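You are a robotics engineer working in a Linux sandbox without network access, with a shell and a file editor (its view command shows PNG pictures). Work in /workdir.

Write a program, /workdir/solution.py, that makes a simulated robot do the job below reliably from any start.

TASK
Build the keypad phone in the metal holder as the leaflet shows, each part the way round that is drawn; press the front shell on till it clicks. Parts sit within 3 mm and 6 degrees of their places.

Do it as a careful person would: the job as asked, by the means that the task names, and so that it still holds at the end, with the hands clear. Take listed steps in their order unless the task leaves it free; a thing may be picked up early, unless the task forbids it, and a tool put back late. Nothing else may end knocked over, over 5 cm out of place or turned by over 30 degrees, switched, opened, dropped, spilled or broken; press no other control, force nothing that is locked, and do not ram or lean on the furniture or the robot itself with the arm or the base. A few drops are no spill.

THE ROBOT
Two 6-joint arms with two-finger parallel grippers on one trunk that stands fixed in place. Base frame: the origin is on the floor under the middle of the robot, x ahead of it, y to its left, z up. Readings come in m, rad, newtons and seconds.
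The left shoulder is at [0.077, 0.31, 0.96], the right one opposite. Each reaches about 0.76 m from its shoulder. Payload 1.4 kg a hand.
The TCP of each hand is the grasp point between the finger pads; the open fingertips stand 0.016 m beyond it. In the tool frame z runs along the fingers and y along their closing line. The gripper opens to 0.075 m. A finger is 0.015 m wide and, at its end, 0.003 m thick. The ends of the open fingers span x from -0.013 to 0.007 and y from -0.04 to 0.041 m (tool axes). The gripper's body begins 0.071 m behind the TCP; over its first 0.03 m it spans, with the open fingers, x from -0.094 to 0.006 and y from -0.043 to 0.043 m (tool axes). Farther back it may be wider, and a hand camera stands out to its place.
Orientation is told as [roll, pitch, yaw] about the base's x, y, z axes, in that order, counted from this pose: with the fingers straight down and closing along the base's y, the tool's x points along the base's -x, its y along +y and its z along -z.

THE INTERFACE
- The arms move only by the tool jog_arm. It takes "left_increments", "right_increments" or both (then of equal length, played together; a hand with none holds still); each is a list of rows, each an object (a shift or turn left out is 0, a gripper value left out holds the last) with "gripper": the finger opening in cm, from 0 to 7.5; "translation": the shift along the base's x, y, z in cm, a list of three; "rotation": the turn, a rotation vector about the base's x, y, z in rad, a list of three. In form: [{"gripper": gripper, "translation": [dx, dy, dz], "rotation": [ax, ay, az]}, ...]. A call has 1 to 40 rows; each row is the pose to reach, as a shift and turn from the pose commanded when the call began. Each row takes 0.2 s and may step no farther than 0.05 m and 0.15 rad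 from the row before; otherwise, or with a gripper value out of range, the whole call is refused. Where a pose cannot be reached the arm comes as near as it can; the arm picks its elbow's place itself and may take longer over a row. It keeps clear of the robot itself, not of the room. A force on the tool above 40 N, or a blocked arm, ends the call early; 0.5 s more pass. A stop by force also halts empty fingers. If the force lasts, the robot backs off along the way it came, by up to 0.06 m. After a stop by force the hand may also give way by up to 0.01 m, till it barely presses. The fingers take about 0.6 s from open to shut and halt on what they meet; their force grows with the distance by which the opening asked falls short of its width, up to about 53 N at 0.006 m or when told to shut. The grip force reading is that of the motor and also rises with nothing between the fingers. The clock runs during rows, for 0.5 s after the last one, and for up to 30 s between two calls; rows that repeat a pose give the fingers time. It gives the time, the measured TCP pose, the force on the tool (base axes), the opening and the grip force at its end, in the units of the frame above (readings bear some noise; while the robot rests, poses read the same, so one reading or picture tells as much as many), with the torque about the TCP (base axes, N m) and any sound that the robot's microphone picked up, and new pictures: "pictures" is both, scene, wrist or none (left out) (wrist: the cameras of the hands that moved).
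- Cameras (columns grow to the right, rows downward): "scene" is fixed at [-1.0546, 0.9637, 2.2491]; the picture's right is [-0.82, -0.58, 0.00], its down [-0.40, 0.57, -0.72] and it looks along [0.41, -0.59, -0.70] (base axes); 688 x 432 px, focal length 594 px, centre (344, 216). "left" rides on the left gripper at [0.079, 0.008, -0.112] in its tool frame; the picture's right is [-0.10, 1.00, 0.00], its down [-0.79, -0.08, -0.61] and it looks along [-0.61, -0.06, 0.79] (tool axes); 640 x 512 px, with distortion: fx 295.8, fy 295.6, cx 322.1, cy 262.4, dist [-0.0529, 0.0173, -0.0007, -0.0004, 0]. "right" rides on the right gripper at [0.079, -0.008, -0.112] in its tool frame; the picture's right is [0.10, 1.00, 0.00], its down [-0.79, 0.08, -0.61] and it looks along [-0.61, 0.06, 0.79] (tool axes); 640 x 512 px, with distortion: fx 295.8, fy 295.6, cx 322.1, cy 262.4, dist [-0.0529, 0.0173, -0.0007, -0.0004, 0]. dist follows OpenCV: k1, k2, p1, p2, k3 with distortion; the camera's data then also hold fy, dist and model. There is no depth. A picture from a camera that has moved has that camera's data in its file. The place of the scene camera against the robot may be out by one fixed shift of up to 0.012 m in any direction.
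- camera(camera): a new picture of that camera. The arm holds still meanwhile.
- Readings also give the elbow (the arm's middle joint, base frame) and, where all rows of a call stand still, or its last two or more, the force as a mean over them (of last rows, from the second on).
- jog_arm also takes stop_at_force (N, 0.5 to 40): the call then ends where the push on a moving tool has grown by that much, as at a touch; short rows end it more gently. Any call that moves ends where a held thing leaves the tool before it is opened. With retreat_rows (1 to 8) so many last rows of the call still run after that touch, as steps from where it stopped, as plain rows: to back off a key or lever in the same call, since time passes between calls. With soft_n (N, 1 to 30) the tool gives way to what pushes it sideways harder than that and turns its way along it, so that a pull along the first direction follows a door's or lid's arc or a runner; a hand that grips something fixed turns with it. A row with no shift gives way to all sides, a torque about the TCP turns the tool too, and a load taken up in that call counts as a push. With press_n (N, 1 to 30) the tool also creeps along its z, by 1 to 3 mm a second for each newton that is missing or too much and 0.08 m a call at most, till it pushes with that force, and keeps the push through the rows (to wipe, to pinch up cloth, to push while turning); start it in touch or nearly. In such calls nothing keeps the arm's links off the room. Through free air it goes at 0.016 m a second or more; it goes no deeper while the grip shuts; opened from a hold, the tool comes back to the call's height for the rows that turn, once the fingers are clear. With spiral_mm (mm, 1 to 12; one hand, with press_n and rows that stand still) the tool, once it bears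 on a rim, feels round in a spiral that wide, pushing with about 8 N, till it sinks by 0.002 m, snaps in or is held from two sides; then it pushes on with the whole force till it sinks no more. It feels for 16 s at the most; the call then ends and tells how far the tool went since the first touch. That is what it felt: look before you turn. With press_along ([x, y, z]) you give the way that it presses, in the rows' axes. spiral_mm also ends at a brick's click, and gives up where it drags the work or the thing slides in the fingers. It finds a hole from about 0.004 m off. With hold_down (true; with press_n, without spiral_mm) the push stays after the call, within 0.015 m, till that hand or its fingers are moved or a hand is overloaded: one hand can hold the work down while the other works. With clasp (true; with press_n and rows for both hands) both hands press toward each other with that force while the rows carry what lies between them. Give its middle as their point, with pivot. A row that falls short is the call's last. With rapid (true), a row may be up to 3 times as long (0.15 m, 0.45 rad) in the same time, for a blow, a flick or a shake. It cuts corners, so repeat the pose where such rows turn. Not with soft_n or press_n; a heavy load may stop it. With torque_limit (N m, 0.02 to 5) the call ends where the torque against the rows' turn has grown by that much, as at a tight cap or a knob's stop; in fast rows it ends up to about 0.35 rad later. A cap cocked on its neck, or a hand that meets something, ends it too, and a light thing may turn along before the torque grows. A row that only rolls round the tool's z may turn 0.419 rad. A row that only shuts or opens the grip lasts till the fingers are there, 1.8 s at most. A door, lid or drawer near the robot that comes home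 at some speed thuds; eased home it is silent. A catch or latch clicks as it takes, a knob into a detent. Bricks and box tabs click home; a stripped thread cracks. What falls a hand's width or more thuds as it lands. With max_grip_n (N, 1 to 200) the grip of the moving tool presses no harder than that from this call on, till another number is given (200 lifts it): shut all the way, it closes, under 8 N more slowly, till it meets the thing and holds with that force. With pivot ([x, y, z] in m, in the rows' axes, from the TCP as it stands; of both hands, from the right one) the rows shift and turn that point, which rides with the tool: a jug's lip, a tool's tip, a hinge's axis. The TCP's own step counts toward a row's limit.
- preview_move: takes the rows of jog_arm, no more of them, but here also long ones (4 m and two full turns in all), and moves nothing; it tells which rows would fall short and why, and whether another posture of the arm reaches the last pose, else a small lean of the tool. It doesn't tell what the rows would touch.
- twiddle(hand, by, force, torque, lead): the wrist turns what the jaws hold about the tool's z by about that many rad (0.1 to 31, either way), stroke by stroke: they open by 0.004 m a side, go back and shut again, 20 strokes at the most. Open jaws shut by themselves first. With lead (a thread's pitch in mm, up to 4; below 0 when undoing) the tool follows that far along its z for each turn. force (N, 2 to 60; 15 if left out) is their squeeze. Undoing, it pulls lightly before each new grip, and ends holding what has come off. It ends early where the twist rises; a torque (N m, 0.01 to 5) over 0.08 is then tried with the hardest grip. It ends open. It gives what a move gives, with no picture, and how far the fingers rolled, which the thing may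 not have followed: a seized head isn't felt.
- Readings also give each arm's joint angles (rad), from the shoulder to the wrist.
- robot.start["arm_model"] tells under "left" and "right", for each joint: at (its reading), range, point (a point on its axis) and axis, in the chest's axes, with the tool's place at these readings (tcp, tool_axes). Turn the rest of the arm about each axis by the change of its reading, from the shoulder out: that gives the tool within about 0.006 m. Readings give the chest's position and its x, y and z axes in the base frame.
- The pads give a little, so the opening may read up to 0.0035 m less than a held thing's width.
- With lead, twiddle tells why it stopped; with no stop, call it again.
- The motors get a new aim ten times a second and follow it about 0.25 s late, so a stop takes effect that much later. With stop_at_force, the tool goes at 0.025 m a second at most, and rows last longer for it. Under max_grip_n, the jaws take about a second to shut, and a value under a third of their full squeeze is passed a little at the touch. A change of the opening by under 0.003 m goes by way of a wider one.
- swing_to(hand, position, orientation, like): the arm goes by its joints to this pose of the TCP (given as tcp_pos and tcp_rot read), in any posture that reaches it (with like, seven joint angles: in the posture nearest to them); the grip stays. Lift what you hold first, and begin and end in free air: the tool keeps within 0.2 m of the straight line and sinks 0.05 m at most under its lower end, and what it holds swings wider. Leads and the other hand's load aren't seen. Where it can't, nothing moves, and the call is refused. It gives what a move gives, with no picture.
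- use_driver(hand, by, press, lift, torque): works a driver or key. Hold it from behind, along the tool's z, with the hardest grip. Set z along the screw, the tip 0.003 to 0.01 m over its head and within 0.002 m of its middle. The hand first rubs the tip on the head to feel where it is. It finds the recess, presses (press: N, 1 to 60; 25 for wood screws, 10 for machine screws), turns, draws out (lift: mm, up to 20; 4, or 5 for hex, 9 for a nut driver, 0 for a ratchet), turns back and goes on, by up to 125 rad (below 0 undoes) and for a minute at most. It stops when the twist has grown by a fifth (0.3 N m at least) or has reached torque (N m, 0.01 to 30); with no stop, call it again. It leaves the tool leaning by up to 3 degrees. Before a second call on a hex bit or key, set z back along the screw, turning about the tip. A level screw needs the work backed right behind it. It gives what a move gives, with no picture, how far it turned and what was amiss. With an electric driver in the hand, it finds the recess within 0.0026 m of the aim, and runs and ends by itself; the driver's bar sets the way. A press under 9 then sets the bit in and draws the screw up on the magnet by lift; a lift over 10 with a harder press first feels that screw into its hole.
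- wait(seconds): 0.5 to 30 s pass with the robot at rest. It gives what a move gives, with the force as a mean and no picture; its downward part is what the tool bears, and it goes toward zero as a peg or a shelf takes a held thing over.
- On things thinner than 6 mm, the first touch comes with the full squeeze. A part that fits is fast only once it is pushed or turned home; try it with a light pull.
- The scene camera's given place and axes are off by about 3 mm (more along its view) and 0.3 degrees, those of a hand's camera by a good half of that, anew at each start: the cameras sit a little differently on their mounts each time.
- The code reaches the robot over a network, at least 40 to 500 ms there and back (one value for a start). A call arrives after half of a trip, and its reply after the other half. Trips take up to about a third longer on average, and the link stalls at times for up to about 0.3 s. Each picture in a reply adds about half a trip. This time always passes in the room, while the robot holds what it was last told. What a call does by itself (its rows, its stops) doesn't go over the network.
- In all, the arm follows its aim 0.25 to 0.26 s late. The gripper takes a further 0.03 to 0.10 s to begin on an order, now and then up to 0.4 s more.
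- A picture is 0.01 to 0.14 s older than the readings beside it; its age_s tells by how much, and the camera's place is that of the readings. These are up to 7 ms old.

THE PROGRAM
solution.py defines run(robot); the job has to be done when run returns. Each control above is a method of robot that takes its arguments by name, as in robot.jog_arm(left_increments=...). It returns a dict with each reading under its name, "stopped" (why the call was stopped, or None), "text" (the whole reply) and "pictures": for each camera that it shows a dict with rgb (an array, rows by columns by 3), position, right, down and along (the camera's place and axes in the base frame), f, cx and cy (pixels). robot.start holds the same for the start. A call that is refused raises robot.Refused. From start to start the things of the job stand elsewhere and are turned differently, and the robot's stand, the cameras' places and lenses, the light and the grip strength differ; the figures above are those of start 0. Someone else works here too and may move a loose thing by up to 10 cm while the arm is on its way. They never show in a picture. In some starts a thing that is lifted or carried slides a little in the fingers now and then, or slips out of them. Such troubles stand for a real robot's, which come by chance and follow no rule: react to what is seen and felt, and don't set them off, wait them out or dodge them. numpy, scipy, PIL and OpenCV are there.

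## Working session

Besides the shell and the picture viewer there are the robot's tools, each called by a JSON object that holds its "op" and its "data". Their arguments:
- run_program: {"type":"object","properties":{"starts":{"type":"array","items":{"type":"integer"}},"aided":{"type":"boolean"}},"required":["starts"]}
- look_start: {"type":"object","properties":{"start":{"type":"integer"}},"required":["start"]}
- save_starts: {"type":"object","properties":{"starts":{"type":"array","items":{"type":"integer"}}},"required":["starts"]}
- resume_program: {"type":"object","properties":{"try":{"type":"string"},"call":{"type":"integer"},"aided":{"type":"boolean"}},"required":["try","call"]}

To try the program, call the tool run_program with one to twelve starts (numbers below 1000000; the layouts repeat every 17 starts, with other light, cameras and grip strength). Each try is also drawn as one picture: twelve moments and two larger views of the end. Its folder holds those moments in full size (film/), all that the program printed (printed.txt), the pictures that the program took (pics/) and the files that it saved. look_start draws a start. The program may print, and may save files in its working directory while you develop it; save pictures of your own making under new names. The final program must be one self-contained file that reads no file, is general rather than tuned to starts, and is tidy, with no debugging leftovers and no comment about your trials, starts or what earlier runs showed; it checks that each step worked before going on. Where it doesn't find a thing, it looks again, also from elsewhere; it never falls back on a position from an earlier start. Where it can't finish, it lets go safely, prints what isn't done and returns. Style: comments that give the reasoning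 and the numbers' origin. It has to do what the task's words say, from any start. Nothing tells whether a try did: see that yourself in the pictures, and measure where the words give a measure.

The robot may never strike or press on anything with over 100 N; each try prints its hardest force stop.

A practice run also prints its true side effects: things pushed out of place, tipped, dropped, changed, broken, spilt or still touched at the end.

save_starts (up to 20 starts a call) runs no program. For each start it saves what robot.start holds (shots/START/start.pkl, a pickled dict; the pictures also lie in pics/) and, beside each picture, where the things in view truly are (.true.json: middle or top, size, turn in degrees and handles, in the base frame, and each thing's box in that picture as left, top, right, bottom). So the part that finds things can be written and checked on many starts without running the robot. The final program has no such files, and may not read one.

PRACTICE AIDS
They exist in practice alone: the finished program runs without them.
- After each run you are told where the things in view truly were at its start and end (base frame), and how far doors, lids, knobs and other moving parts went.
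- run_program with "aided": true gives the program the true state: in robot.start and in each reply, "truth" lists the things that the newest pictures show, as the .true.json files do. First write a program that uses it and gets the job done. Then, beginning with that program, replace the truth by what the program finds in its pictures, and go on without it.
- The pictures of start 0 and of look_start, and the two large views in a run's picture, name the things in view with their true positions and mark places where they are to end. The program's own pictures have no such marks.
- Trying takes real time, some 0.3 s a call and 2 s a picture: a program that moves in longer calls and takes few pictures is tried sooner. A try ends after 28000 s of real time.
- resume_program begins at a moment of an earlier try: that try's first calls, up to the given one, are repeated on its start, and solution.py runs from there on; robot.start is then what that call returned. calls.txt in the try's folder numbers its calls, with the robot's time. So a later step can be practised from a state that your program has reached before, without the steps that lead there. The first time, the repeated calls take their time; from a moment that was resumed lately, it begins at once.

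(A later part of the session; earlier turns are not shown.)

{"op": "run_program", "data": {"starts": [94,98,76,78]}}

```text
start 94: the program ran to its end; ended at 1173 s after 400 calls; force stops 0; side effects: none; picture: runs/027_start94/film.png
truly, at the start (base frame, m): rear shell middle [0.462, -0.035, 0.759], turned -91.0 degrees; small battery middle [0.436, 0.175, 0.755], turned 92.0 degrees; loudspeaker middle [0.516, 0.178, 0.755], turned 2.0 degrees; torch module middle [0.589, 0.095, 0.755], turned 2.0 degrees; main board middle [0.406, -0.147, 0.754], turned -89.0 degrees; display module middle [0.387, -0.242, 0.754], turned 91.0 degrees; earpiece middle [0.462, -0.241, 0.754], turned -89.0 degrees; keypad middle [0.542, -0.239, 0.756], turned -89.0 degrees; front shell middle [0.561, -0.147, 0.75], turned -89.0 degrees; brown mailer left front ear middle [0.376, -0.555, 0.741], turned to -0.0 degrees (shut 90.0, open 0.0); brown mailer front wall middle [0.375, -0.665, 0.741], turned to 0.0 degrees (shut 90.0, open 0.0); brown mailer left outer wall middle [0.455, -0.545, 0.741], turned to -0.0 degrees (shut 90.0, open 0.0); brown mailer left wall top middle [0.455, -0.513, 0.741], turned to -0.0 degrees (shut 90.0, open 0.0); brown mailer left inner wall middle [0.455, -0.481, 0.741], turned to -0.0 degrees (shut 90.0, open 0.0); brown mailer middle [0.455, -0.665, 0.741], turned -90.0 degrees; brown mailer left back ear middle [0.534, -0.555, 0.741], turned to 0.0 degrees (shut 90.0, open 0.0)
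truly, at the end (base frame, m): rear shell middle [0.505, -0.02, 0.756], turned -90.0 degrees; small battery middle [0.481, -0.02, 0.755], turned -90.0 degrees; loudspeaker middle [0.519, -0.02, 0.755], turned 90.0 degrees; rear camera middle [0.537, -0.01, 0.755], turned 180.0 degrees; vibration motor middle [0.538, -0.029, 0.755], turned -90.0 degrees; torch module middle [0.553, -0.02, 0.755], turned -90.0 degrees; main board middle [0.506, -0.02, 0.761], turned -90.0 degrees; display module middle [0.526, -0.02, 0.762], turned -90.0 degrees; keypad middle [0.477, -0.02, 0.764], turned -90.0 degrees; front shell middle [0.505, -0.02, 0.761], turned -90.0 degrees; brown mailer left front ear middle [0.376, -0.555, 0.741], turned to -0.0 degrees (shut 90.0, open 0.0); mended phone middle [0.455, -0.36, 0.748], turned -86.0 degrees; brown mailer left inner wall middle [0.455, -0.481, 0.741], turned to -0.0 degrees (shut 90.0, open 0.0); brown mailer left wall top middle [0.455, -0.513, 0.741], turned to -0.0 degrees (shut 90.0, open 0.0); brown mailer left outer wall middle [0.455, -0.545, 0.741], turned to -0.0 degrees (shut 90.0, open 0.0); brown mailer front wall middle [0.375, -0.665, 0.741], turned to 0.0 degrees (shut 90.0, open 0.0)
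truly, parts that move: brown mailer left front ear turns from 90 (shut) to 0 (open) degrees: -0 at the start, -0 to -0 on the way, -0 at the end; brown mailer front wall turns from 90 (shut) to 0 (open) degrees: 0 at the start, 0 to 0 on the way, 0 at the end; brown mailer left outer wall turns from 90 (shut) to 0 (open) degrees: -0 at the start, -0 to -0 on the way, -0 at the end; brown mailer left wall top turns from 90 (shut) to 0 (open) degrees: -0 at the start, -0 to -0 on the way, -0 at the end; brown mailer left inner wall turns from 90 (shut) to 0 (open) degrees: -0 at the start, -0 to -0 on the way, -0 at the end; brown mailer left back ear turns from 90 (shut) to 0 (open) degrees: 0 at the start, 0 to 0 on the way, 0 at the end
RECAL 65
Trying again: the right arm cannot reach.
Trying again: the left arm fell short.
The phone is built, and its front shell has clicked on.
real seconds 1844

start 98: the program ran to its end; ended at 867 s after 676 calls; force stops 0; side effects: none; picture: runs/027_start98/film.png
truly, at the start (base frame, m): rear shell middle [0.271, 0.03, 0.757], turned -108.0 degrees; small battery middle [0.265, 0.24, 0.755], turned 90.0 degrees; loudspeaker middle [0.345, 0.24, 0.755], turned 0.0 degrees; rear camera middle [0.4, 0.24, 0.755], turned -90.0 degrees; vibration motor middle [0.455, 0.24, 0.755], turned -90.0 degrees; torch module middle [0.415, 0.155, 0.755], turned 0.0 degrees; main board middle [0.25, -0.12, 0.754], turned -92.0 degrees; display module middle [0.227, -0.215, 0.754], turned 88.0 degrees; earpiece middle [0.302, -0.217, 0.754], turned -92.0 degrees; keypad middle [0.382, -0.22, 0.756], turned -92.0 degrees; front shell middle [0.399, -0.102, 0.75], turned -98.0 degrees; parts rest middle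 [0.355, 0.195, 0.746], turned -90.0 degrees; parts rest middle [0.329, -0.173, 0.746], turned -92.0 degrees; mended phone middle [0.305, -0.31, 0.748], turned -86.0 degrees; boxed charger middle [0.445, -0.31, 0.749], turned -95.0 degrees; leaflet middle [0.664, -0.068, 0.873], turned -88.0 degrees
truly, at the end (base frame, m): rear shell middle [0.355, 0.03, 0.756], turned -90.0 degrees; main board middle [0.356, 0.029, 0.761], turned -90.0 degrees; display module middle [0.227, -0.215, 0.754], turned 88.0 degrees; keypad middle [0.382, -0.22, 0.756], turned -92.0 degrees; front shell middle [0.399, -0.102, 0.75], turned -98.0 degrees; brown mailer left inner wall middle [0.305, -0.431, 0.741], turned to -0.0 degrees (shut 90.0, open 0.0); brown mailer left wall top middle [0.305, -0.463, 0.741], turned to -0.0 degrees (shut 90.0, open 0.0); brown mailer left outer wall middle [0.305, -0.495, 0.741], turned to -0.0 degrees (shut 90.0, open 0.0); brown mailer left front ear middle [0.226, -0.505, 0.741], turned to -0.0 degrees (shut 90.0, open 0.0); mended phone middle [0.305, -0.31, 0.748], turned -86.0 degrees; brown mailer left back ear middle [0.384, -0.505, 0.741], turned to 0.0 degrees (shut 90.0, open 0.0); brown mailer middle [0.305, -0.615, 0.741], turned -90.0 degrees; boxed charger middle [0.445, -0.31, 0.749], turned -95.0 degrees; brown mailer front wall middle [0.225, -0.615, 0.741], turned to 0.0 degrees (shut 90.0, open 0.0); brown mailer left lid wing middle [0.465, -0.514, 0.741], turned to 0.0 degrees (shut 90.0, open 0.0); brown mailer back wall middle [0.386, -0.615, 0.741], turned to -0.0 degrees (shut 90.0, open 0.0)
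truly, parts that move: brown mailer left inner wall turns from 90 (shut) to 0 (open) degrees: -0 at the start, -0 to -0 on the way, -0 at the end; brown mailer left wall top turns from 90 (shut) to 0 (open) degrees: -0 at the start, -0 to -0 on the way, -0 at the end; brown mailer left outer wall turns from 90 (shut) to 0 (open) degrees: -0 at the start, -0 to -0 on the way, -0 at the end; brown mailer left front ear turns from 90 (shut) to 0 (open) degrees: -0 at the start, -0 to -0 on the way, -0 at the end; brown mailer left back ear turns from 90 (shut) to 0 (open) degrees: 0 at the start, 0 to 0 on the way, 0 at the end; brown mailer front wall turns from 90 (shut) to 0 (open) degrees: 0 at the start, 0 to 0 on the way, 0 at the end; brown mailer left lid wing turns from 90 (shut) to 0 (open) degrees: 0 at the start, 0 to 0 on the way, 0 at the end; brown mailer back wall turns from 90 (shut) to 0 (open) degrees: -0 at the start, -0 to -0 on the way, -0 at the end
Trying again: no grip on the display takes it to its seat.
Trying again: no grip on the display takes it to its seat.
Trying again: no grip on the display takes it to its seat.
Trying again: no grip on the display takes it to its seat.
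Trying again: no grip on the display takes it to its seat.
Trying again: no grip on the display takes it to its seat.
Trying again: no grip on the display takes it to its seat.
Giving up: too many setbacks. Not done: fitting the display, fitting the keypad, fitting the front shell, pressing the front shell on.
real seconds 1369

start 76: the program ran to its end; ended at 1186 s after 412 calls; force stops 0; side effects: none; picture: runs/027_start76/film.png
truly, at the start (base frame, m): rear shell middle [0.439, -0.028, 0.757], turned 82.0 degrees; small battery middle [0.365, 0.14, 0.755], turned 90.0 degrees; loudspeaker middle [0.445, 0.14, 0.755], turned 0.0 degrees; rear camera middle [0.5, 0.14, 0.755], turned -90.0 degrees; vibration motor middle [0.555, 0.14, 0.755], turned -90.0 degrees; torch module middle [0.515, 0.055, 0.755], turned 0.0 degrees; main board middle [0.408, -0.218, 0.754], turned -93.0 degrees; display module middle [0.383, -0.311, 0.754], turned 87.0 degrees; keypad middle [0.538, -0.32, 0.756], turned -93.0 degrees; front shell middle [0.563, -0.229, 0.75], turned -93.0 degrees; brown mailer left front ear middle [0.326, -0.605, 0.741], turned to -0.0 degrees (shut 90.0, open 0.0); brown mailer left inner wall middle [0.405, -0.531, 0.741], turned to -0.0 degrees (shut 90.0, open 0.0); mended phone middle [0.405, -0.41, 0.748], turned -86.0 degrees; brown mailer left wall top middle [0.405, -0.563, 0.741], turned to -0.0 degrees (shut 90.0, open 0.0); brown mailer left outer wall middle [0.405, -0.595, 0.741], turned to -0.0 degrees (shut 90.0, open 0.0); brown mailer front wall middle [0.325, -0.715, 0.741], turned to 0.0 degrees (shut 90.0, open 0.0)
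truly, at the end (base frame, m): rear shell middle [0.455, -0.07, 0.756], turned -90.0 degrees; small battery middle [0.432, -0.071, 0.755], turned -90.0 degrees; loudspeaker middle [0.47, -0.071, 0.755], turned 90.0 degrees; rear camera middle [0.488, -0.061, 0.755], turned -90.0 degrees; vibration motor middle [0.487, -0.08, 0.755], turned -90.0 degrees; torch module middle [0.504, -0.071, 0.755], turned 90.0 degrees; main board middle [0.455, -0.071, 0.761], turned -90.0 degrees; display module middle [0.475, -0.071, 0.762], turned -90.0 degrees; earpiece middle [0.505, -0.071, 0.762], turned -90.0 degrees; keypad middle [0.426, -0.071, 0.764], turned -90.0 degrees; front shell middle [0.455, -0.07, 0.761], turned -90.0 degrees; mended phone middle [0.405, -0.41, 0.748], turned -86.0 degrees; brown mailer left inner wall middle [0.405, -0.531, 0.741], turned to -0.0 degrees (shut 90.0, open 0.0); brown mailer left wall top middle [0.405, -0.563, 0.741], turned to -0.0 degrees (shut 90.0, open 0.0); brown mailer left front ear middle [0.326, -0.605, 0.741], turned to -0.0 degrees (shut 90.0, open 0.0); brown mailer left outer wall middle [0.405, -0.595, 0.741], turned to -0.0 degrees (shut 90.0, open 0.0)
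truly, parts that move: brown mailer left front ear turns from 90 (shut) to 0 (open) degrees: -0 at the start, -0 to -0 on the way, -0 at the end; brown mailer left inner wall turns from 90 (shut) to 0 (open) degrees: -0 at the start, -0 to -0 on the way, -0 at the end; brown mailer left wall top turns from 90 (shut) to 0 (open) degrees: -0 at the start, -0 to -0 on the way, -0 at the end; brown mailer left outer wall turns from 90 (shut) to 0 (open) degrees: -0 at the start, -0 to -0 on the way, -0 at the end; brown mailer front wall turns from 90 (shut) to 0 (open) degrees: 0 at the start, 0 to 0 on the way, 0 at the end
Trying again: stopped in row 5 (right hand): the held thing left the tool; the commanded pose is now the measured one.
Trying again: no grip on the display takes it to its seat.
The phone is built, and its front shell has clicked on.
real seconds 1763

start 78: the program ran to its end; ended at 1093 s after 359 calls; force stops 0; side effects: none; picture: runs/027_start78/film.png
truly, at the start (base frame, m): rear shell middle [0.375, 0.131, 0.758], turned 166.0 degrees; small battery middle [0.315, 0.34, 0.755], turned 90.0 degrees; loudspeaker middle [0.395, 0.34, 0.755], turned 0.0 degrees; rear camera middle [0.45, 0.34, 0.755], turned -90.0 degrees; vibration motor middle [0.505, 0.34, 0.755], turned -90.0 degrees; torch module middle [0.465, 0.255, 0.755], turned 0.0 degrees; main board middle [0.372, -0.01, 0.754], turned -85.0 degrees; display module middle [0.359, -0.106, 0.754], turned 95.0 degrees; earpiece middle [0.434, -0.1, 0.754], turned -85.0 degrees; keypad middle [0.514, -0.094, 0.756], turned -85.0 degrees; front shell middle [0.526, 0.0, 0.75], turned -85.0 degrees; brown mailer left front ear middle [0.276, -0.405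, 0.741], turned to -0.0 degrees (shut 90.0, open 0.0); brown mailer left outer wall middle [0.355, -0.395, 0.741], turned to -0.0 degrees (shut 90.0, open 0.0); brown mailer left wall top middle [0.355, -0.363, 0.741], turned to -0.0 degrees (shut 90.0, open 0.0); parts rest middle [0.405, 0.295, 0.746], turned -90.0 degrees; brown mailer left inner wall middle [0.355, -0.331, 0.741], turned to -0.0 degrees (shut 90.0, open 0.0)
truly, at the end (base frame, m): display module middle [0.425, 0.129, 0.762], turned -90.0 degrees; keypad middle [0.376, 0.13, 0.764], turned -90.0 degrees; front shell middle [0.405, 0.13, 0.761], turned -90.0 degrees; brown mailer left front ear middle [0.276, -0.405, 0.741], turned to -0.0 degrees (shut 90.0, open 0.0); brown mailer left outer wall middle [0.355, -0.395, 0.741], turned to -0.0 degrees (shut 90.0, open 0.0); brown mailer front wall middle [0.275, -0.515, 0.741], turned to 0.0 degrees (shut 90.0, open 0.0); brown mailer left wall top middle [0.355, -0.363, 0.741], turned to -0.0 degrees (shut 90.0, open 0.0); brown mailer middle [0.355, -0.515, 0.741], turned -90.0 degrees; brown mailer left inner wall middle [0.355, -0.331, 0.741], turned to -0.0 degrees (shut 90.0, open 0.0); brown mailer left back ear middle [0.434, -0.405, 0.741], turned to 0.0 degrees (shut 90.0, open 0.0); brown mailer back wall middle [0.436, -0.515, 0.741], turned to -0.0 degrees (shut 90.0, open 0.0); parts rest middle [0.405, 0.295, 0.746], turned -90.0 degrees; brown mailer right front ear middle [0.276, -0.625, 0.741], turned to -0.0 degrees (shut 90.0, open 0.0); brown mailer right outer wall middle [0.355, -0.635, 0.741], turned to -0.0 degrees (shut 90.0, open 0.0); mended phone middle [0.355, -0.21, 0.748], turned -86.0 degrees; brown mailer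 left lid wing middle [0.515, -0.414, 0.741], turned to 0.0 degrees (shut 90.0, open 0.0)
truly, parts that move: brown mailer left front ear turns from 90 (shut) to 0 (open) degrees: -0 at the start, -0 to -0 on the way, -0 at the end; brown mailer left outer wall turns from 90 (shut) to 0 (open) degrees: -0 at the start, -0 to -0 on the way, -0 at the end; brown mailer left wall top turns from 90 (shut) to 0 (open) degrees: -0 at the start, -0 to -0 on the way, -0 at the end; brown mailer left inner wall turns from 90 (shut) to 0 (open) degrees: -0 at the start, -0 to -0 on the way, -0 at the end; brown mailer front wall turns from 90 (shut) to 0 (open) degrees: 0 at the start, 0 to 0 on the way, 0 at the end; brown mailer left back ear turns from 90 (shut) to 0 (open) degrees: 0 at the start, 0 to 0 on the way, 0 at the end; brown mailer left lid wing turns from 90 (shut) to 0 (open) degrees: 0 at the start, 0 to 0 on the way, 0 at the end; brown mailer back wall turns from 90 (shut) to 0 (open) degrees: -0 at the start, -0 to -0 on the way, -0 at the end
Trying again: stopped in row 21 (left hand): the held thing left the tool; the commanded pose is now the measured one.
Trying again: the battery is not where it was.
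Trying again: the loudspeaker is not down in its seat.
Trying again: the loudspeaker has slid in the fingers.
The phone is built, and its front shell has clicked on.
real seconds 1648
```

```bash
cd /workdir; wc -l src/*.py; ls runs | tail -20; cat src/f_plan.py
```

```text
  116 src/a_geometry.py
  238 src/b_shapes.py
  241 src/c_vision.py
  319 src/d_arm.py
  257 src/e_world.py
  169 src/f_plan.py
  552 src/g_job.py
 1892 total
023_start18
023_start21
023_start23
023_start24
024_start35
024_start38
024_start40
024_start41
025_start51
025_start52
025_start56
025_start58
026_start68
026_start69
026_start77
026_start81
027_start76
027_start78
027_start94
027_start98


# --------------------------------------------------------------------------
# Choosing how to move a part.
# --------------------------------------------------------------------------

LEANS = np.arange(0, 41, 5) * DEGREE     # beyond 40 degrees the camera comes too low
PAD = np.array([(x, 0, FINGERTIP[2] - back) for back in np.arange(0, 12, 0.5)
                for x in np.arange(7, -6 - 0.7 * back, -0.5)])
GAPS = (1.6, 2.5, 4.5)                   # the gripper takes no step under 3 mm
BENCH = np.array([[0, 0, 1, -TABLE]])
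REGRIP = 4               # cost of laying a part down on the way; a plain move costs about 1


def hand_pose(x, y, z, yaw=0.0, lean=0.0):
    """Fingers down, and leaning so that they point away from the camera's side."""
    return flat(x, y, z, yaw) @ motion([0, 0, 0, 0, -lean, 0]) @ FINGERS_DOWN


class Grip:
    """A way to hold a part: where the tool is in the part's axes."""

    def __init__(self, quarter, lean, width, top, tip, along):
        self.width, self.lean, self.tip = width, lean, tip
        self.family = quarter, along
        pose = hand_pose(0, 0, 0, 0, lean)
        pose = raised(pose, tip - mapped(pose, FINGERTIP)[2])
        pad = mapped(pose, PAD)
        # The stretch of the pads that touches the part lies around the point along it.
        self.pose = flat(yaw=quarter * math.pi / 2) @ flat(along - pad[pad[:, 2] < top, 0].mean()) @ pose
        self.is_narrow = width < 10      # then the fingers hide too much of the part to seat it
        # A steep lean gives the camera a grazing view, with glare.
        self.cost = 0.06 * abs(lean / DEGREE - 10) + 0.05 * max(0, lean / DEGREE - 20) ** 2 + 4 * self.is_narrow


class Part(Thing):
    def __init__(self, name, shape, parent, seat, entry, holds, **lying):
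        super().__init__(name, shape, **lying)
        self.parent = parent
        self.seats = [flat(*seat, math.tau * k / shape.turns) for k in range(shape.turns)]
        self.entry = entry           # how high over its seat it must be to pass the guides
        self.home = None             # (mat, pose on it) where it is laid out
        self.rests = []              # (thing, pose on it) where it can wait for a new grip
        self.pad = None              # (part, point on it): a flat top in the phone to set a small part on
        self.checks = 0              # how often it was looked at in its seat
        self.installed = False
        self.grips = []
        # A hold is the fingertips' height over the underside, then for holds off
        # the middle: how far off, and the width and height of what is gripped.
        for rank, (tip, *other) in enumerate(holds):
            for quarter, lean in itertools.product(range(4), LEANS):
                along, width, top = other or (0, shape.size[1 - quarter % 2], shape.size[2])
                if width < 60 and (quarter % 2 or not other):
                    self.grips.append(Grip(quarter, lean, width, top, tip, along))
                    self.grips[-1].cost += rank


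class Move:
    """Taking a part with a grip to a pose on another thing."""

    def __init__(self, arm, grip, gaps, base, place, seating, cost):
        self.arm, self.grip = arm, grip
        self.gaps = gaps             # between fingers and part, before taking it and after leaving it
        self.base, self.place, self.seating, self.cost = base, place, seating, cost

    def onto(self, base, point):
        """The move that ends, turned the same way, at a point on another part of the phone."""
        return Move(self.arm, self.grip, (GAPS[1], GAPS[1]), base, flat(*point, yaw_of(self.place)), False, self.cost)


class Planner:
    """Finds moves for one part among the things as they lie now."""

    def __init__(self, world, part):
        self.world, self.part = world, part
        self.memo = {}

    def room(self, pose, grip, gap, solids):
        """How far the fingers, opened by the gap, stay from everything beside them."""
        points = np.concatenate([(FINGER_POINTS + [0, grip.width / 2 + out, 0]) * [1, side, 1]
                                 for side in (-1, 1) for out in (0, gap)])
        points = mapped(pose @ grip.pose, points)
        room = 9.0
        for solid in solids:
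            distances = points @ solid[:, :3].T + solid[:, 3]
            # Heights are known better, and a soft arm may brush a top: 0.3 mm do there.
            distances[:, solid[:, 2] > 0.9] *= 5
            room = min(room, distances.max(1).min())
        return room

    def strain(self, arm, tool):
        """The cost of working at a pose, or None if the arm cannot both get there and rise from there."""
        low = arm.chain.inverse(raised(tool, 10))
        high = arm.chain.inverse(raised(tool, 55)) if arm.chain.slack(low) > 0.09 else None
        if arm.chain.slack(high) < 0.09 or high[2] < 0.35:
            return None
        # Near a joint's end the arm is hard to steer; with the elbow under 0.8 rad it wanders by 3 mm.
        return 0.1 / arm.chain.slack(low) + 12 * max(0, 0.95 - low[2])

    def options(self, pose):
        """The cost and the fingers' gap for each arm and grip that can hold the part at a pose."""
        if pose.tobytes() in self.memo:
            return self.memo[pose.tobytes()]
        solids = [BENCH]
        for thing in self.world.neighbours(pose, 110, self.part):
            solids += [solid @ inv(self.world.pose(thing)) for solid in thing.shape.solids]
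        options = self.memo[pose.tobytes()] = {}
        for grip in self.part.grips:
            strains = {arm: cost for arm in self.world.arms if (cost := self.strain(arm, pose @ grip.pose))}
            if strains:
                room, gap = max((min(self.room(pose, grip, gap, solids), gap + 1), gap) for gap in GAPS)
                if room > 0.7:
                    options.update({(arm, grip): (cost + 3 * max(0, 2.2 - room) + 0.3 * (max(GAPS) - gap), gap)
                                    for arm, cost in strains.items()})
        return options

    def moves(self, start, base, places, seating):
        """All moves from a pose to one of these places on a base, the best first."""
        moves = []
        for place in places:
            end = self.world.pose(base) @ place
            taking, leaving = self.options(start), self.options(end)
            turn = abs(yaw_of(inv(start) @ end))
            for arm, grip in filter(leaving.__contains__, taking):
                costs, gaps = zip(taking[arm, grip], leaving[arm, grip])
                if not (seating and grip.is_narrow):
                    moves.append(Move(arm, grip, gaps, base, place, seating, grip.cost + sum(costs) + 0.3 * turn))
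        return sorted(moves, key=lambda move: move.cost)

    def plan(self, start, ask):
        """The next move: into the seat if one grip does it well, or else onto a rest; or None.

        ask(arm, pose) tells whether the hand keeps clear of the robot's body there.
        """
        part, answers = self.part, {}

        def is_clear(arm, grip, pose):
            known = answers.setdefault((arm, grip.family, pose.tobytes()), {})
            if grip.lean not in known:
                # More lean only brings the hand nearer to the trunk.
                known[grip.lean] = (all(clear for lean, clear in known.items() if lean < grip.lean)
                                    and ask(arm, pose @ grip.pose))
            return known[grip.lean]

        def first_clear(moves, start):
            for move in moves:
                stops = [move, move.onto(*part.pad)] if part.pad and move.seating else [move]
                ends = [start] + [self.world.pose(stop.base) @ stop.place for stop in stops]
                if all(self.strain(move.arm, end @ move.grip.pose) and is_clear(move.arm, move.grip, end)
                       for end in ends):
                    return move
            return None

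        best = first_clear(self.moves(start, part.parent, part.seats, True), start)
        limit = best.cost if best else math.inf
        detours = []
        for base, place in part.rests if limit > REGRIP + 2 else ():
            if base.known:
                rest = self.world.pose(base) @ place
                first = self.moves(start, base, [place], False)
                second = first and self.moves(rest, part.parent, part.seats, True)
                if second:
                    detours.append((first[0].cost + second[0].cost + REGRIP, first, second, rest))
        for least, first, second, rest in sorted(detours, key=lambda detour: detour[0]):
            if least < limit:
                first, second = first_clear(first, start), first_clear(second, rest)
                if first and second and first.cost + second.cost + REGRIP < limit:
                    best, limit = first, first.cost + second.cost + REGRIP
        return best
```

```bash
cd /workdir; cat src/d_arm.py
```

```text
# --------------------------------------------------------------------------
# One Kalman filter for all poses and for the arms' errors.
# --------------------------------------------------------------------------

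class Estimate:
    """A pose or a list of numbers, and its slot in the filter."""

    def __init__(self, value, slot):
        self.value, self.slot = value, slot

    def nudge(self, change):
        self.value = self.value @ motion(change) if self.value.ndim == 2 else self.value + change


class Filter:
    def __init__(self):
        self.covariance = np.zeros((0, 0))
        self.estimates = []

    def add(self, value, covariance):
        size = len(self.covariance)
        estimate = Estimate(value, slice(size, size + len(covariance)))
        self.covariance = np.pad(self.covariance, (0, len(covariance)))
        self.loosen(estimate, covariance)
        self.estimates.append(estimate)
        return estimate

    def rows(self, estimate, block=np.eye(6)):
        rows = np.zeros((len(block), len(self.covariance)))
        rows[:, estimate.slot] = block
        return rows

    def doubt(self, rows):
        return rows @ self.covariance @ rows.T

    def loosen(self, estimate, covariance):
        self.covariance[estimate.slot, estimate.slot] += covariance

    def recast(self, estimate, value, rows):
        """Gives the estimate a new value whose error follows from the old errors by rows."""
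        estimate.value = value
        self.covariance[estimate.slot] = rows @ self.covariance
        self.covariance[:, estimate.slot] = self.covariance @ rows.T

    def reset(self, estimate, value, covariance):
        self.recast(estimate, value, 0 * self.rows(estimate))
        self.loosen(estimate, covariance)

    def update(self, predict, measured, weights, pull):
        """Takes in normal equations for a twist from a measured pose.

        predict() gives that pose as the estimates have it, and its rows.
        """
        total = np.zeros(len(self.covariance))
        for _ in range(3):
            pose, rows = predict()
            gain = self.covariance @ rows.T @ inv(np.eye(6) + weights @ self.doubt(rows))
            change = gain @ (pull + weights @ (twist(inv(pose) @ measured) + rows @ total)) - total
            total += change
            for estimate in self.estimates:
                estimate.nudge(change[estimate.slot])
        self.covariance -= gain @ weights @ rows @ self.covariance
        self.covariance = (self.covariance + self.covariance.T) / 2


# --------------------------------------------------------------------------
# The arms.
# --------------------------------------------------------------------------

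FINGERS_DOWN = np.diag([-1.0, 1.0, -1.0, 1.0])
TRANSIT = 812.0          # TCP height at which a held part clears all things by 15 mm
# Friction holds a joint until its command is this far off (rad, from moving each
# joint to and fro). It lands to some 0.6 mm only if it always comes from the same
# side, so every move ends with a glide down, in which each joint first backs off
# by twice its dead band and its backlash.
DEAD_BAND = np.array([0.0025, 0.009, 0.002, 0.005, 0.004, 0.0035])
BACK_OFF = np.array([0.014, 0.026, 0.010, 0.015, 0.014, 0.012])
GLIDE = 15.0             # as commanded; the dead bands take about half of it
EASING = (1, 0.72, 0.5, 0.32, 0.19, 0.1, 0.04, 0.01, 0)
# The readings are off by joint offsets, by bending under the arm's weight and by
# offsets of the shoulder and of the tool, which has most of the 2 to 6 degrees.
ARM_ERRORS = np.diag([0.012] * 9 + [4] * 3 + [0.006] * 3 + [5] * 3 + [0.05] * 3) ** 2
# What the smooth error model leaves unexplained: a part that changes over some
# 60 mm of way, and the backlash, which is new after every move.
WARP = spread(0.8, 0.8, 0.2, 0.2)
WOBBLE = spread(0.4, 0.35, 0.07, 0.07)


class Stopped(Failure):
    """A move was not made, or ended early."""


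class Chain:
    """Kinematics from the robot's own arm model."""

    def __init__(self, start, side):
        model, moving = start['arm_model'][side], [0, 1, 3, 4, 5, 6]
        chest = np.array(start['chest position'])
        self.mirror = 1 if side == 'right' else -1
        self.at, self.limits, self.axes = (np.array(model[key])[moving] for key in ('at', 'range', 'axis'))
        self.axes /= norm(self.axes, axis=1, keepdims=True)
        self.points = 1000 * (np.array(model['point'])[moving] + chest)
        self.tool = flat(*1000 * (model['tcp'] + chest))
        self.tool[:3, :3] = Rotation.from_matrix(np.transpose(model['tool_axes'])).as_matrix()
        self.wrist = mapped(inv(self.tool), self.points[3])
        self.span = norm(np.diff(self.points[1:4], axis=0), axis=1).sum()

    def forward(self, joints):
        """The tool's pose, and its twist for a turn of each joint."""
        pose, points, axes = np.eye(4), [], []
        for point, axis, angle in zip(self.points, self.axes, joints - self.at):
            points.append(mapped(pose, point))
            axes.append(pose[:3, :3] @ axis)
            turn = motion(np.r_[0, 0, 0, axis * angle])
            turn[:3, 3] = point - turn[:3, :3] @ point
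            pose = pose @ turn
        pose = pose @ self.tool
        shifts = np.cross(axes, pose[:3, 3] - np.array(points))
        return pose, np.hstack([shifts @ pose[:3, :3], np.array(axes) @ pose[:3, :3]]).T

    def heading(self, pose):
        """Bearing of the arm, and the hand's yaw counted on from it without a jump."""
        outward = mapped(pose, self.wrist) - self.points[0]
        bearing = math.atan2(outward[1], outward[0])
        return bearing, bearing + math.remainder(math.atan2(-pose[0, 1], pose[1, 1]) - bearing, math.tau)

    def inverse(self, pose):
        """Joint angles for a pose with the fingers downward; None if it is out of reach."""
        bearing, yaw = self.heading(pose)
        if abs(yaw - bearing) > 2.3 or norm(mapped(pose, self.wrist) - self.points[1]) > self.span + 45:
            return None
        joints = np.array([self.mirror * bearing, 0.6, 1.4, 0.9, 1.57, self.mirror * (bearing - yaw)])
        for _ in range(16):
            reached, rates = self.forward(joints)
            error = twist(inv(reached) @ pose)
            if np.abs(error).max() < 1e-4:
                return joints
            step = np.linalg.solve(rates.T @ rates + 1e-7 * np.eye(6), rates.T @ error)
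            joints += step * min(1, 0.5 / np.abs(step).max())
            if joints[2] < 0.03:
                break
        return None

    def slack(self, joints):
        """How far the nearest joint is from its limit."""
        if joints is None:
            return -1.0
        return min((joints - self.limits[:, 0]).min(), (self.limits[:, 1] - joints).min())


class Arm:
    def __init__(self, robot, side, kalman):
        self.robot, self.side, self.kalman = robot, side, kalman
        self.chain = Chain(robot.start, side)
        self.reading = self.read(robot.start)
        self.opening = 1000 * robot.start[side + '_grip_width']
        self.command = self.reading
        self.sag = np.zeros(6)       # command less reading in the middle of the dead bands
        self.landings = 0
        self.reply = robot.start
        self.clicked = False         # whether a catch was heard during a move
        self.errors = kalman.add(np.zeros(len(ARM_ERRORS)), ARM_ERRORS)
        self.warp, self.wobble = kalman.add(np.zeros(6), WARP), kalman.add(np.zeros(6), WOBBLE)
        data = robot.start['pictures'][side]
        camera = flat(*1000 * np.array(data['position']))
        camera[:3, :3] = Rotation.from_matrix(np.c_[data['right'], data['down'], data['along']]).as_matrix()
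        self.mount = kalman.add(inv(self.reading) @ camera, spread(2, 2, 0.2, 0.2))     # as the maker tells
        self.effects = self.error_effects(self.reading)

    def read(self, reply):
        pose = flat(*1000 * np.array(reply[self.side + '_tcp_pos']))
        pose[:3, :3] = Rotation.from_euler('xyz', reply[self.side + '_tcp_rot']).as_matrix()
        return pose @ FINGERS_DOWN

    def joints(self, pose):
        joints = self.chain.inverse(pose)
        if joints is None:
            raise Stopped(f'the {self.side} arm cannot reach')
        return joints

    def error_effects(self, pose):
        """Twist of the tool for each of the arm's errors."""
        rates = self.chain.forward(self.joints(pose))[1]
        levers = (pose[:3, :3] @ rates[:3, 1:4])[2] / 400     # weight's lever about the pitch joints
        shoulder = adjoint(inv(pose) @ flat(*self.chain.points[0]))
        return np.hstack([rates, rates[:, 1:4] * levers, shoulder, np.eye(6)])

    def tool(self):
        """Where the tool truly is, and the filter's rows for that."""
        rows = self.kalman.rows
        pose = self.reading @ motion(self.effects @ self.errors.value + self.warp.value + self.wobble.value)
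        return pose, rows(self.errors, self.effects) + rows(self.warp) + rows(self.wobble)

    def camera(self):
        pose, rows = self.tool()
        return pose @ self.mount.value, adjoint(inv(self.mount.value)) @ rows + self.kalman.rows(self.mount)

    def memory(self, pose):
        """The share of the warp that stays on the way to a reading."""
        way = twist(inv(self.reading) @ pose)
        return math.exp(-((norm(way[:3]) + 100 * norm(way[3:]) + 5) / 60) ** 2)

    def reading_for(self, goal):
        """What will be read when the tool truly is at the goal."""
        pose = goal @ inv(motion(self.effects @ self.errors.value))
        error = self.error_effects(pose) @ self.errors.value + self.memory(pose) * self.warp.value
        return goal @ inv(motion(error))

    def row(self, pose):
        return {'translation': ((pose - self.command)[:3, 3] / 10).tolist(),
                'rotation': twist(pose @ inv(self.command))[3:].tolist()}

    def is_clear(self, goal):
        """Asks the robot whether the hand keeps clear of its body at and above a goal."""
        reading = self.reading_for(goal)
        path = self.line(self.command, raised(reading, 55), coarse=4)
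        path.append(flat(-6, 0, -6) @ reading)       # commands lie that far from readings
        reply = self.robot.preview_move(**{self.side + '_increments': list(map(self.row, path))})
        return 'every row is in reach' in reply['text']

    def follow(self, path, opening=None, look=False, wobble=2.0, **options):
        """Sends a list of commanded poses, one a row. Wobble is a multiple of a landing's."""
        while path:
            # A call has 40 rows at most, and its rotation vectors must not flip at pi.
            rows = list(itertools.takewhile(lambda row: norm(row['rotation']) < 2.5, map(self.row, path[:40])))
            if opening is not None:
                rows = [dict(row, gripper=float(np.clip(opening / 10, 0, 7.5))) for row in rows]
            end, path = path[len(rows) - 1], path[len(rows):]
            if look and not path:
                options['pictures'] = 'wrist'
            self.reply = self.robot.jog_arm(**{self.side + '_increments': rows}, **options)
            self.clicked |= 'snap' in self.reply['text'] or 'click' in self.reply['text']
            reading = self.read(self.reply)
            keep = self.memory(reading)
            self.kalman.recast(self.warp, keep * self.warp.value, keep * self.kalman.rows(self.warp))
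            self.kalman.loosen(self.warp, (1 - keep ** 2) * WARP)
            if wobble:
                self.kalman.reset(self.wobble, np.zeros(6), wobble ** 2 * WOBBLE)
            self.reading, self.effects = reading, self.error_effects(reading)
            self.opening = 1000 * self.reply[self.side + '_grip_width']
            self.command = end
            if self.reply['stopped'] or 'out of reach' in self.reply['text']:
                self.command, self.landings = self.biased(reading, np.zeros(6)), 0
                raise Stopped(self.reply['stopped'] or f'the {self.side} arm fell short')

    def biased(self, reading, sides):
        """The command that leaves the arm at a reading, its joints coming from these sides."""
        return self.chain.forward(self.joints(reading) + self.sag + sides * DEAD_BAND)[0]

    def sinking(self, pose):
        """Joint turns for each mm straight down."""
        rates = self.chain.forward(self.joints(pose))[1]
        return np.linalg.solve(rates, np.r_[-pose[2, :3], 0, 0, 0])

    def line(self, start, end, stride=26.0, coarse=1):
        """Rows from pose to pose that start and end softly and keep a held part level."""
        swing = self.chain.heading(end)[1] - self.chain.heading(start)[1]
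        rest = twist(inv(start) @ flat(yaw=-swing) @ end)[3:]
        way = end[:3, 3] - start[:3, 3]
        # The fastest row is 1.5 times the mean, and must stay under 50 mm and 0.15 rad.
        count = math.ceil(max(norm(way) / stride, (abs(swing) + norm(rest)) / 0.09, 1) / coarse)
        path = []
        for k in np.arange(1, count + 1) / count:
            share = k * k * (3 - 2 * k)
            pose = flat(yaw=share * swing) @ start @ motion(np.r_[0, 0, 0, share * rest])
            pose[:3, 3] = start[:3, 3] + share * way
            path.append(pose)
        return path

    def rise(self, height):
        """Rows straight up. The first takes up the dead bands, or the tool would swerve."""
        sinking = self.sinking(self.reading)
        start = self.biased(self.reading, -np.sign(sinking) * (np.abs(sinking) > 1e-4))
        first = min(height, 12.0)
        path = [start] + self.line(start, raised(start, first), 4)
        return path + (self.line(path[-1], raised(start, height)) if height > first else [])

    def go(self, goal, opening=None, look=True):
        """Brings the tool truly to the goal: by the transit height if it is far."""
        reading = self.reading_for(goal)
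        sinking = self.sinking(reading)
        # The joints that going down does not move get fixed sides.
        sides = np.where(np.abs(sinking) > 1e-4, np.sign(sinking), [1, 1, 1, 1, -1, 1])
        joints = self.joints(reading) + self.sag + sides * DEAD_BAND
        aside = sides * np.maximum(0, BACK_OFF - GLIDE * np.abs(sinking))     # is made up early
        glide = [self.chain.forward(joints - share * GLIDE * sinking - share ** 2 * aside)[0] for share in EASING]
        way = reading - self.reading
        far = norm(way[:2, 3]) > 20 or norm(way[:3, :3]) > 0.35
        lift = TRANSIT - self.reading[2, 3] if far else min(way[2, 3] + GLIDE / 2, 25)
        path = self.rise(lift) if lift > 1 else [self.command]
        if far:
            path += self.line(path[-1], raised(glide[0], max(0, TRANSIT - GLIDE / 2 - reading[2, 3])))
        self.follow(path + self.line(path[-1], glide[0]) + glide, opening, look, wobble=1)
        # How far the command was ahead tells the sag: a mean over the last few landings hereabouts.
        self.landings = min(3, 1 + self.landings * math.exp(-norm(way[:, 3]) / 40 - 3 * norm(way[:3, :3])))
        ahead = joints - self.joints(self.reading) - sides * DEAD_BAND
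        sag = np.clip(ahead, -0.04, 0.04)
        self.sag += (sag - self.sag) / self.landings
        # More than that is no sag: the robot has shifted its command, as it does at a stop.
        self.command = self.chain.forward(joints - ahead + sag)[0]

    def sink(self, depth):
        """Goes on straight down after go(), with no joint turning back, and looks."""
        self.follow([raised(self.command, depth * (share - 1)) for share in EASING[1:]], look=True)

    def rub(self, shift):
        """Shifts the command while circling it, which frees a part that sticks on a chamfer."""
        self.follow([flat(*shift * min(1, k / 6)) @ flat(yaw=k) @ flat(2.5 * math.sin(math.pi * k / 16))
                     @ flat(yaw=-k) @ self.command for k in range(1, 17)], look=True)

    def grip(self, opening, **options):
        """Works the fingers.

        Their shaking lets the arm creep toward its command, so that is first
        taken half way back. All the way, and a stretched arm would jump up.
        """
        rest = self.command @ motion(0.55 * twist(inv(self.command) @ self.biased(self.reading, np.zeros(6))))
        self.follow(self.line(self.command, rest, 3), wobble=0)
        self.follow([rest] * 2, opening, wobble=0, **options)
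```

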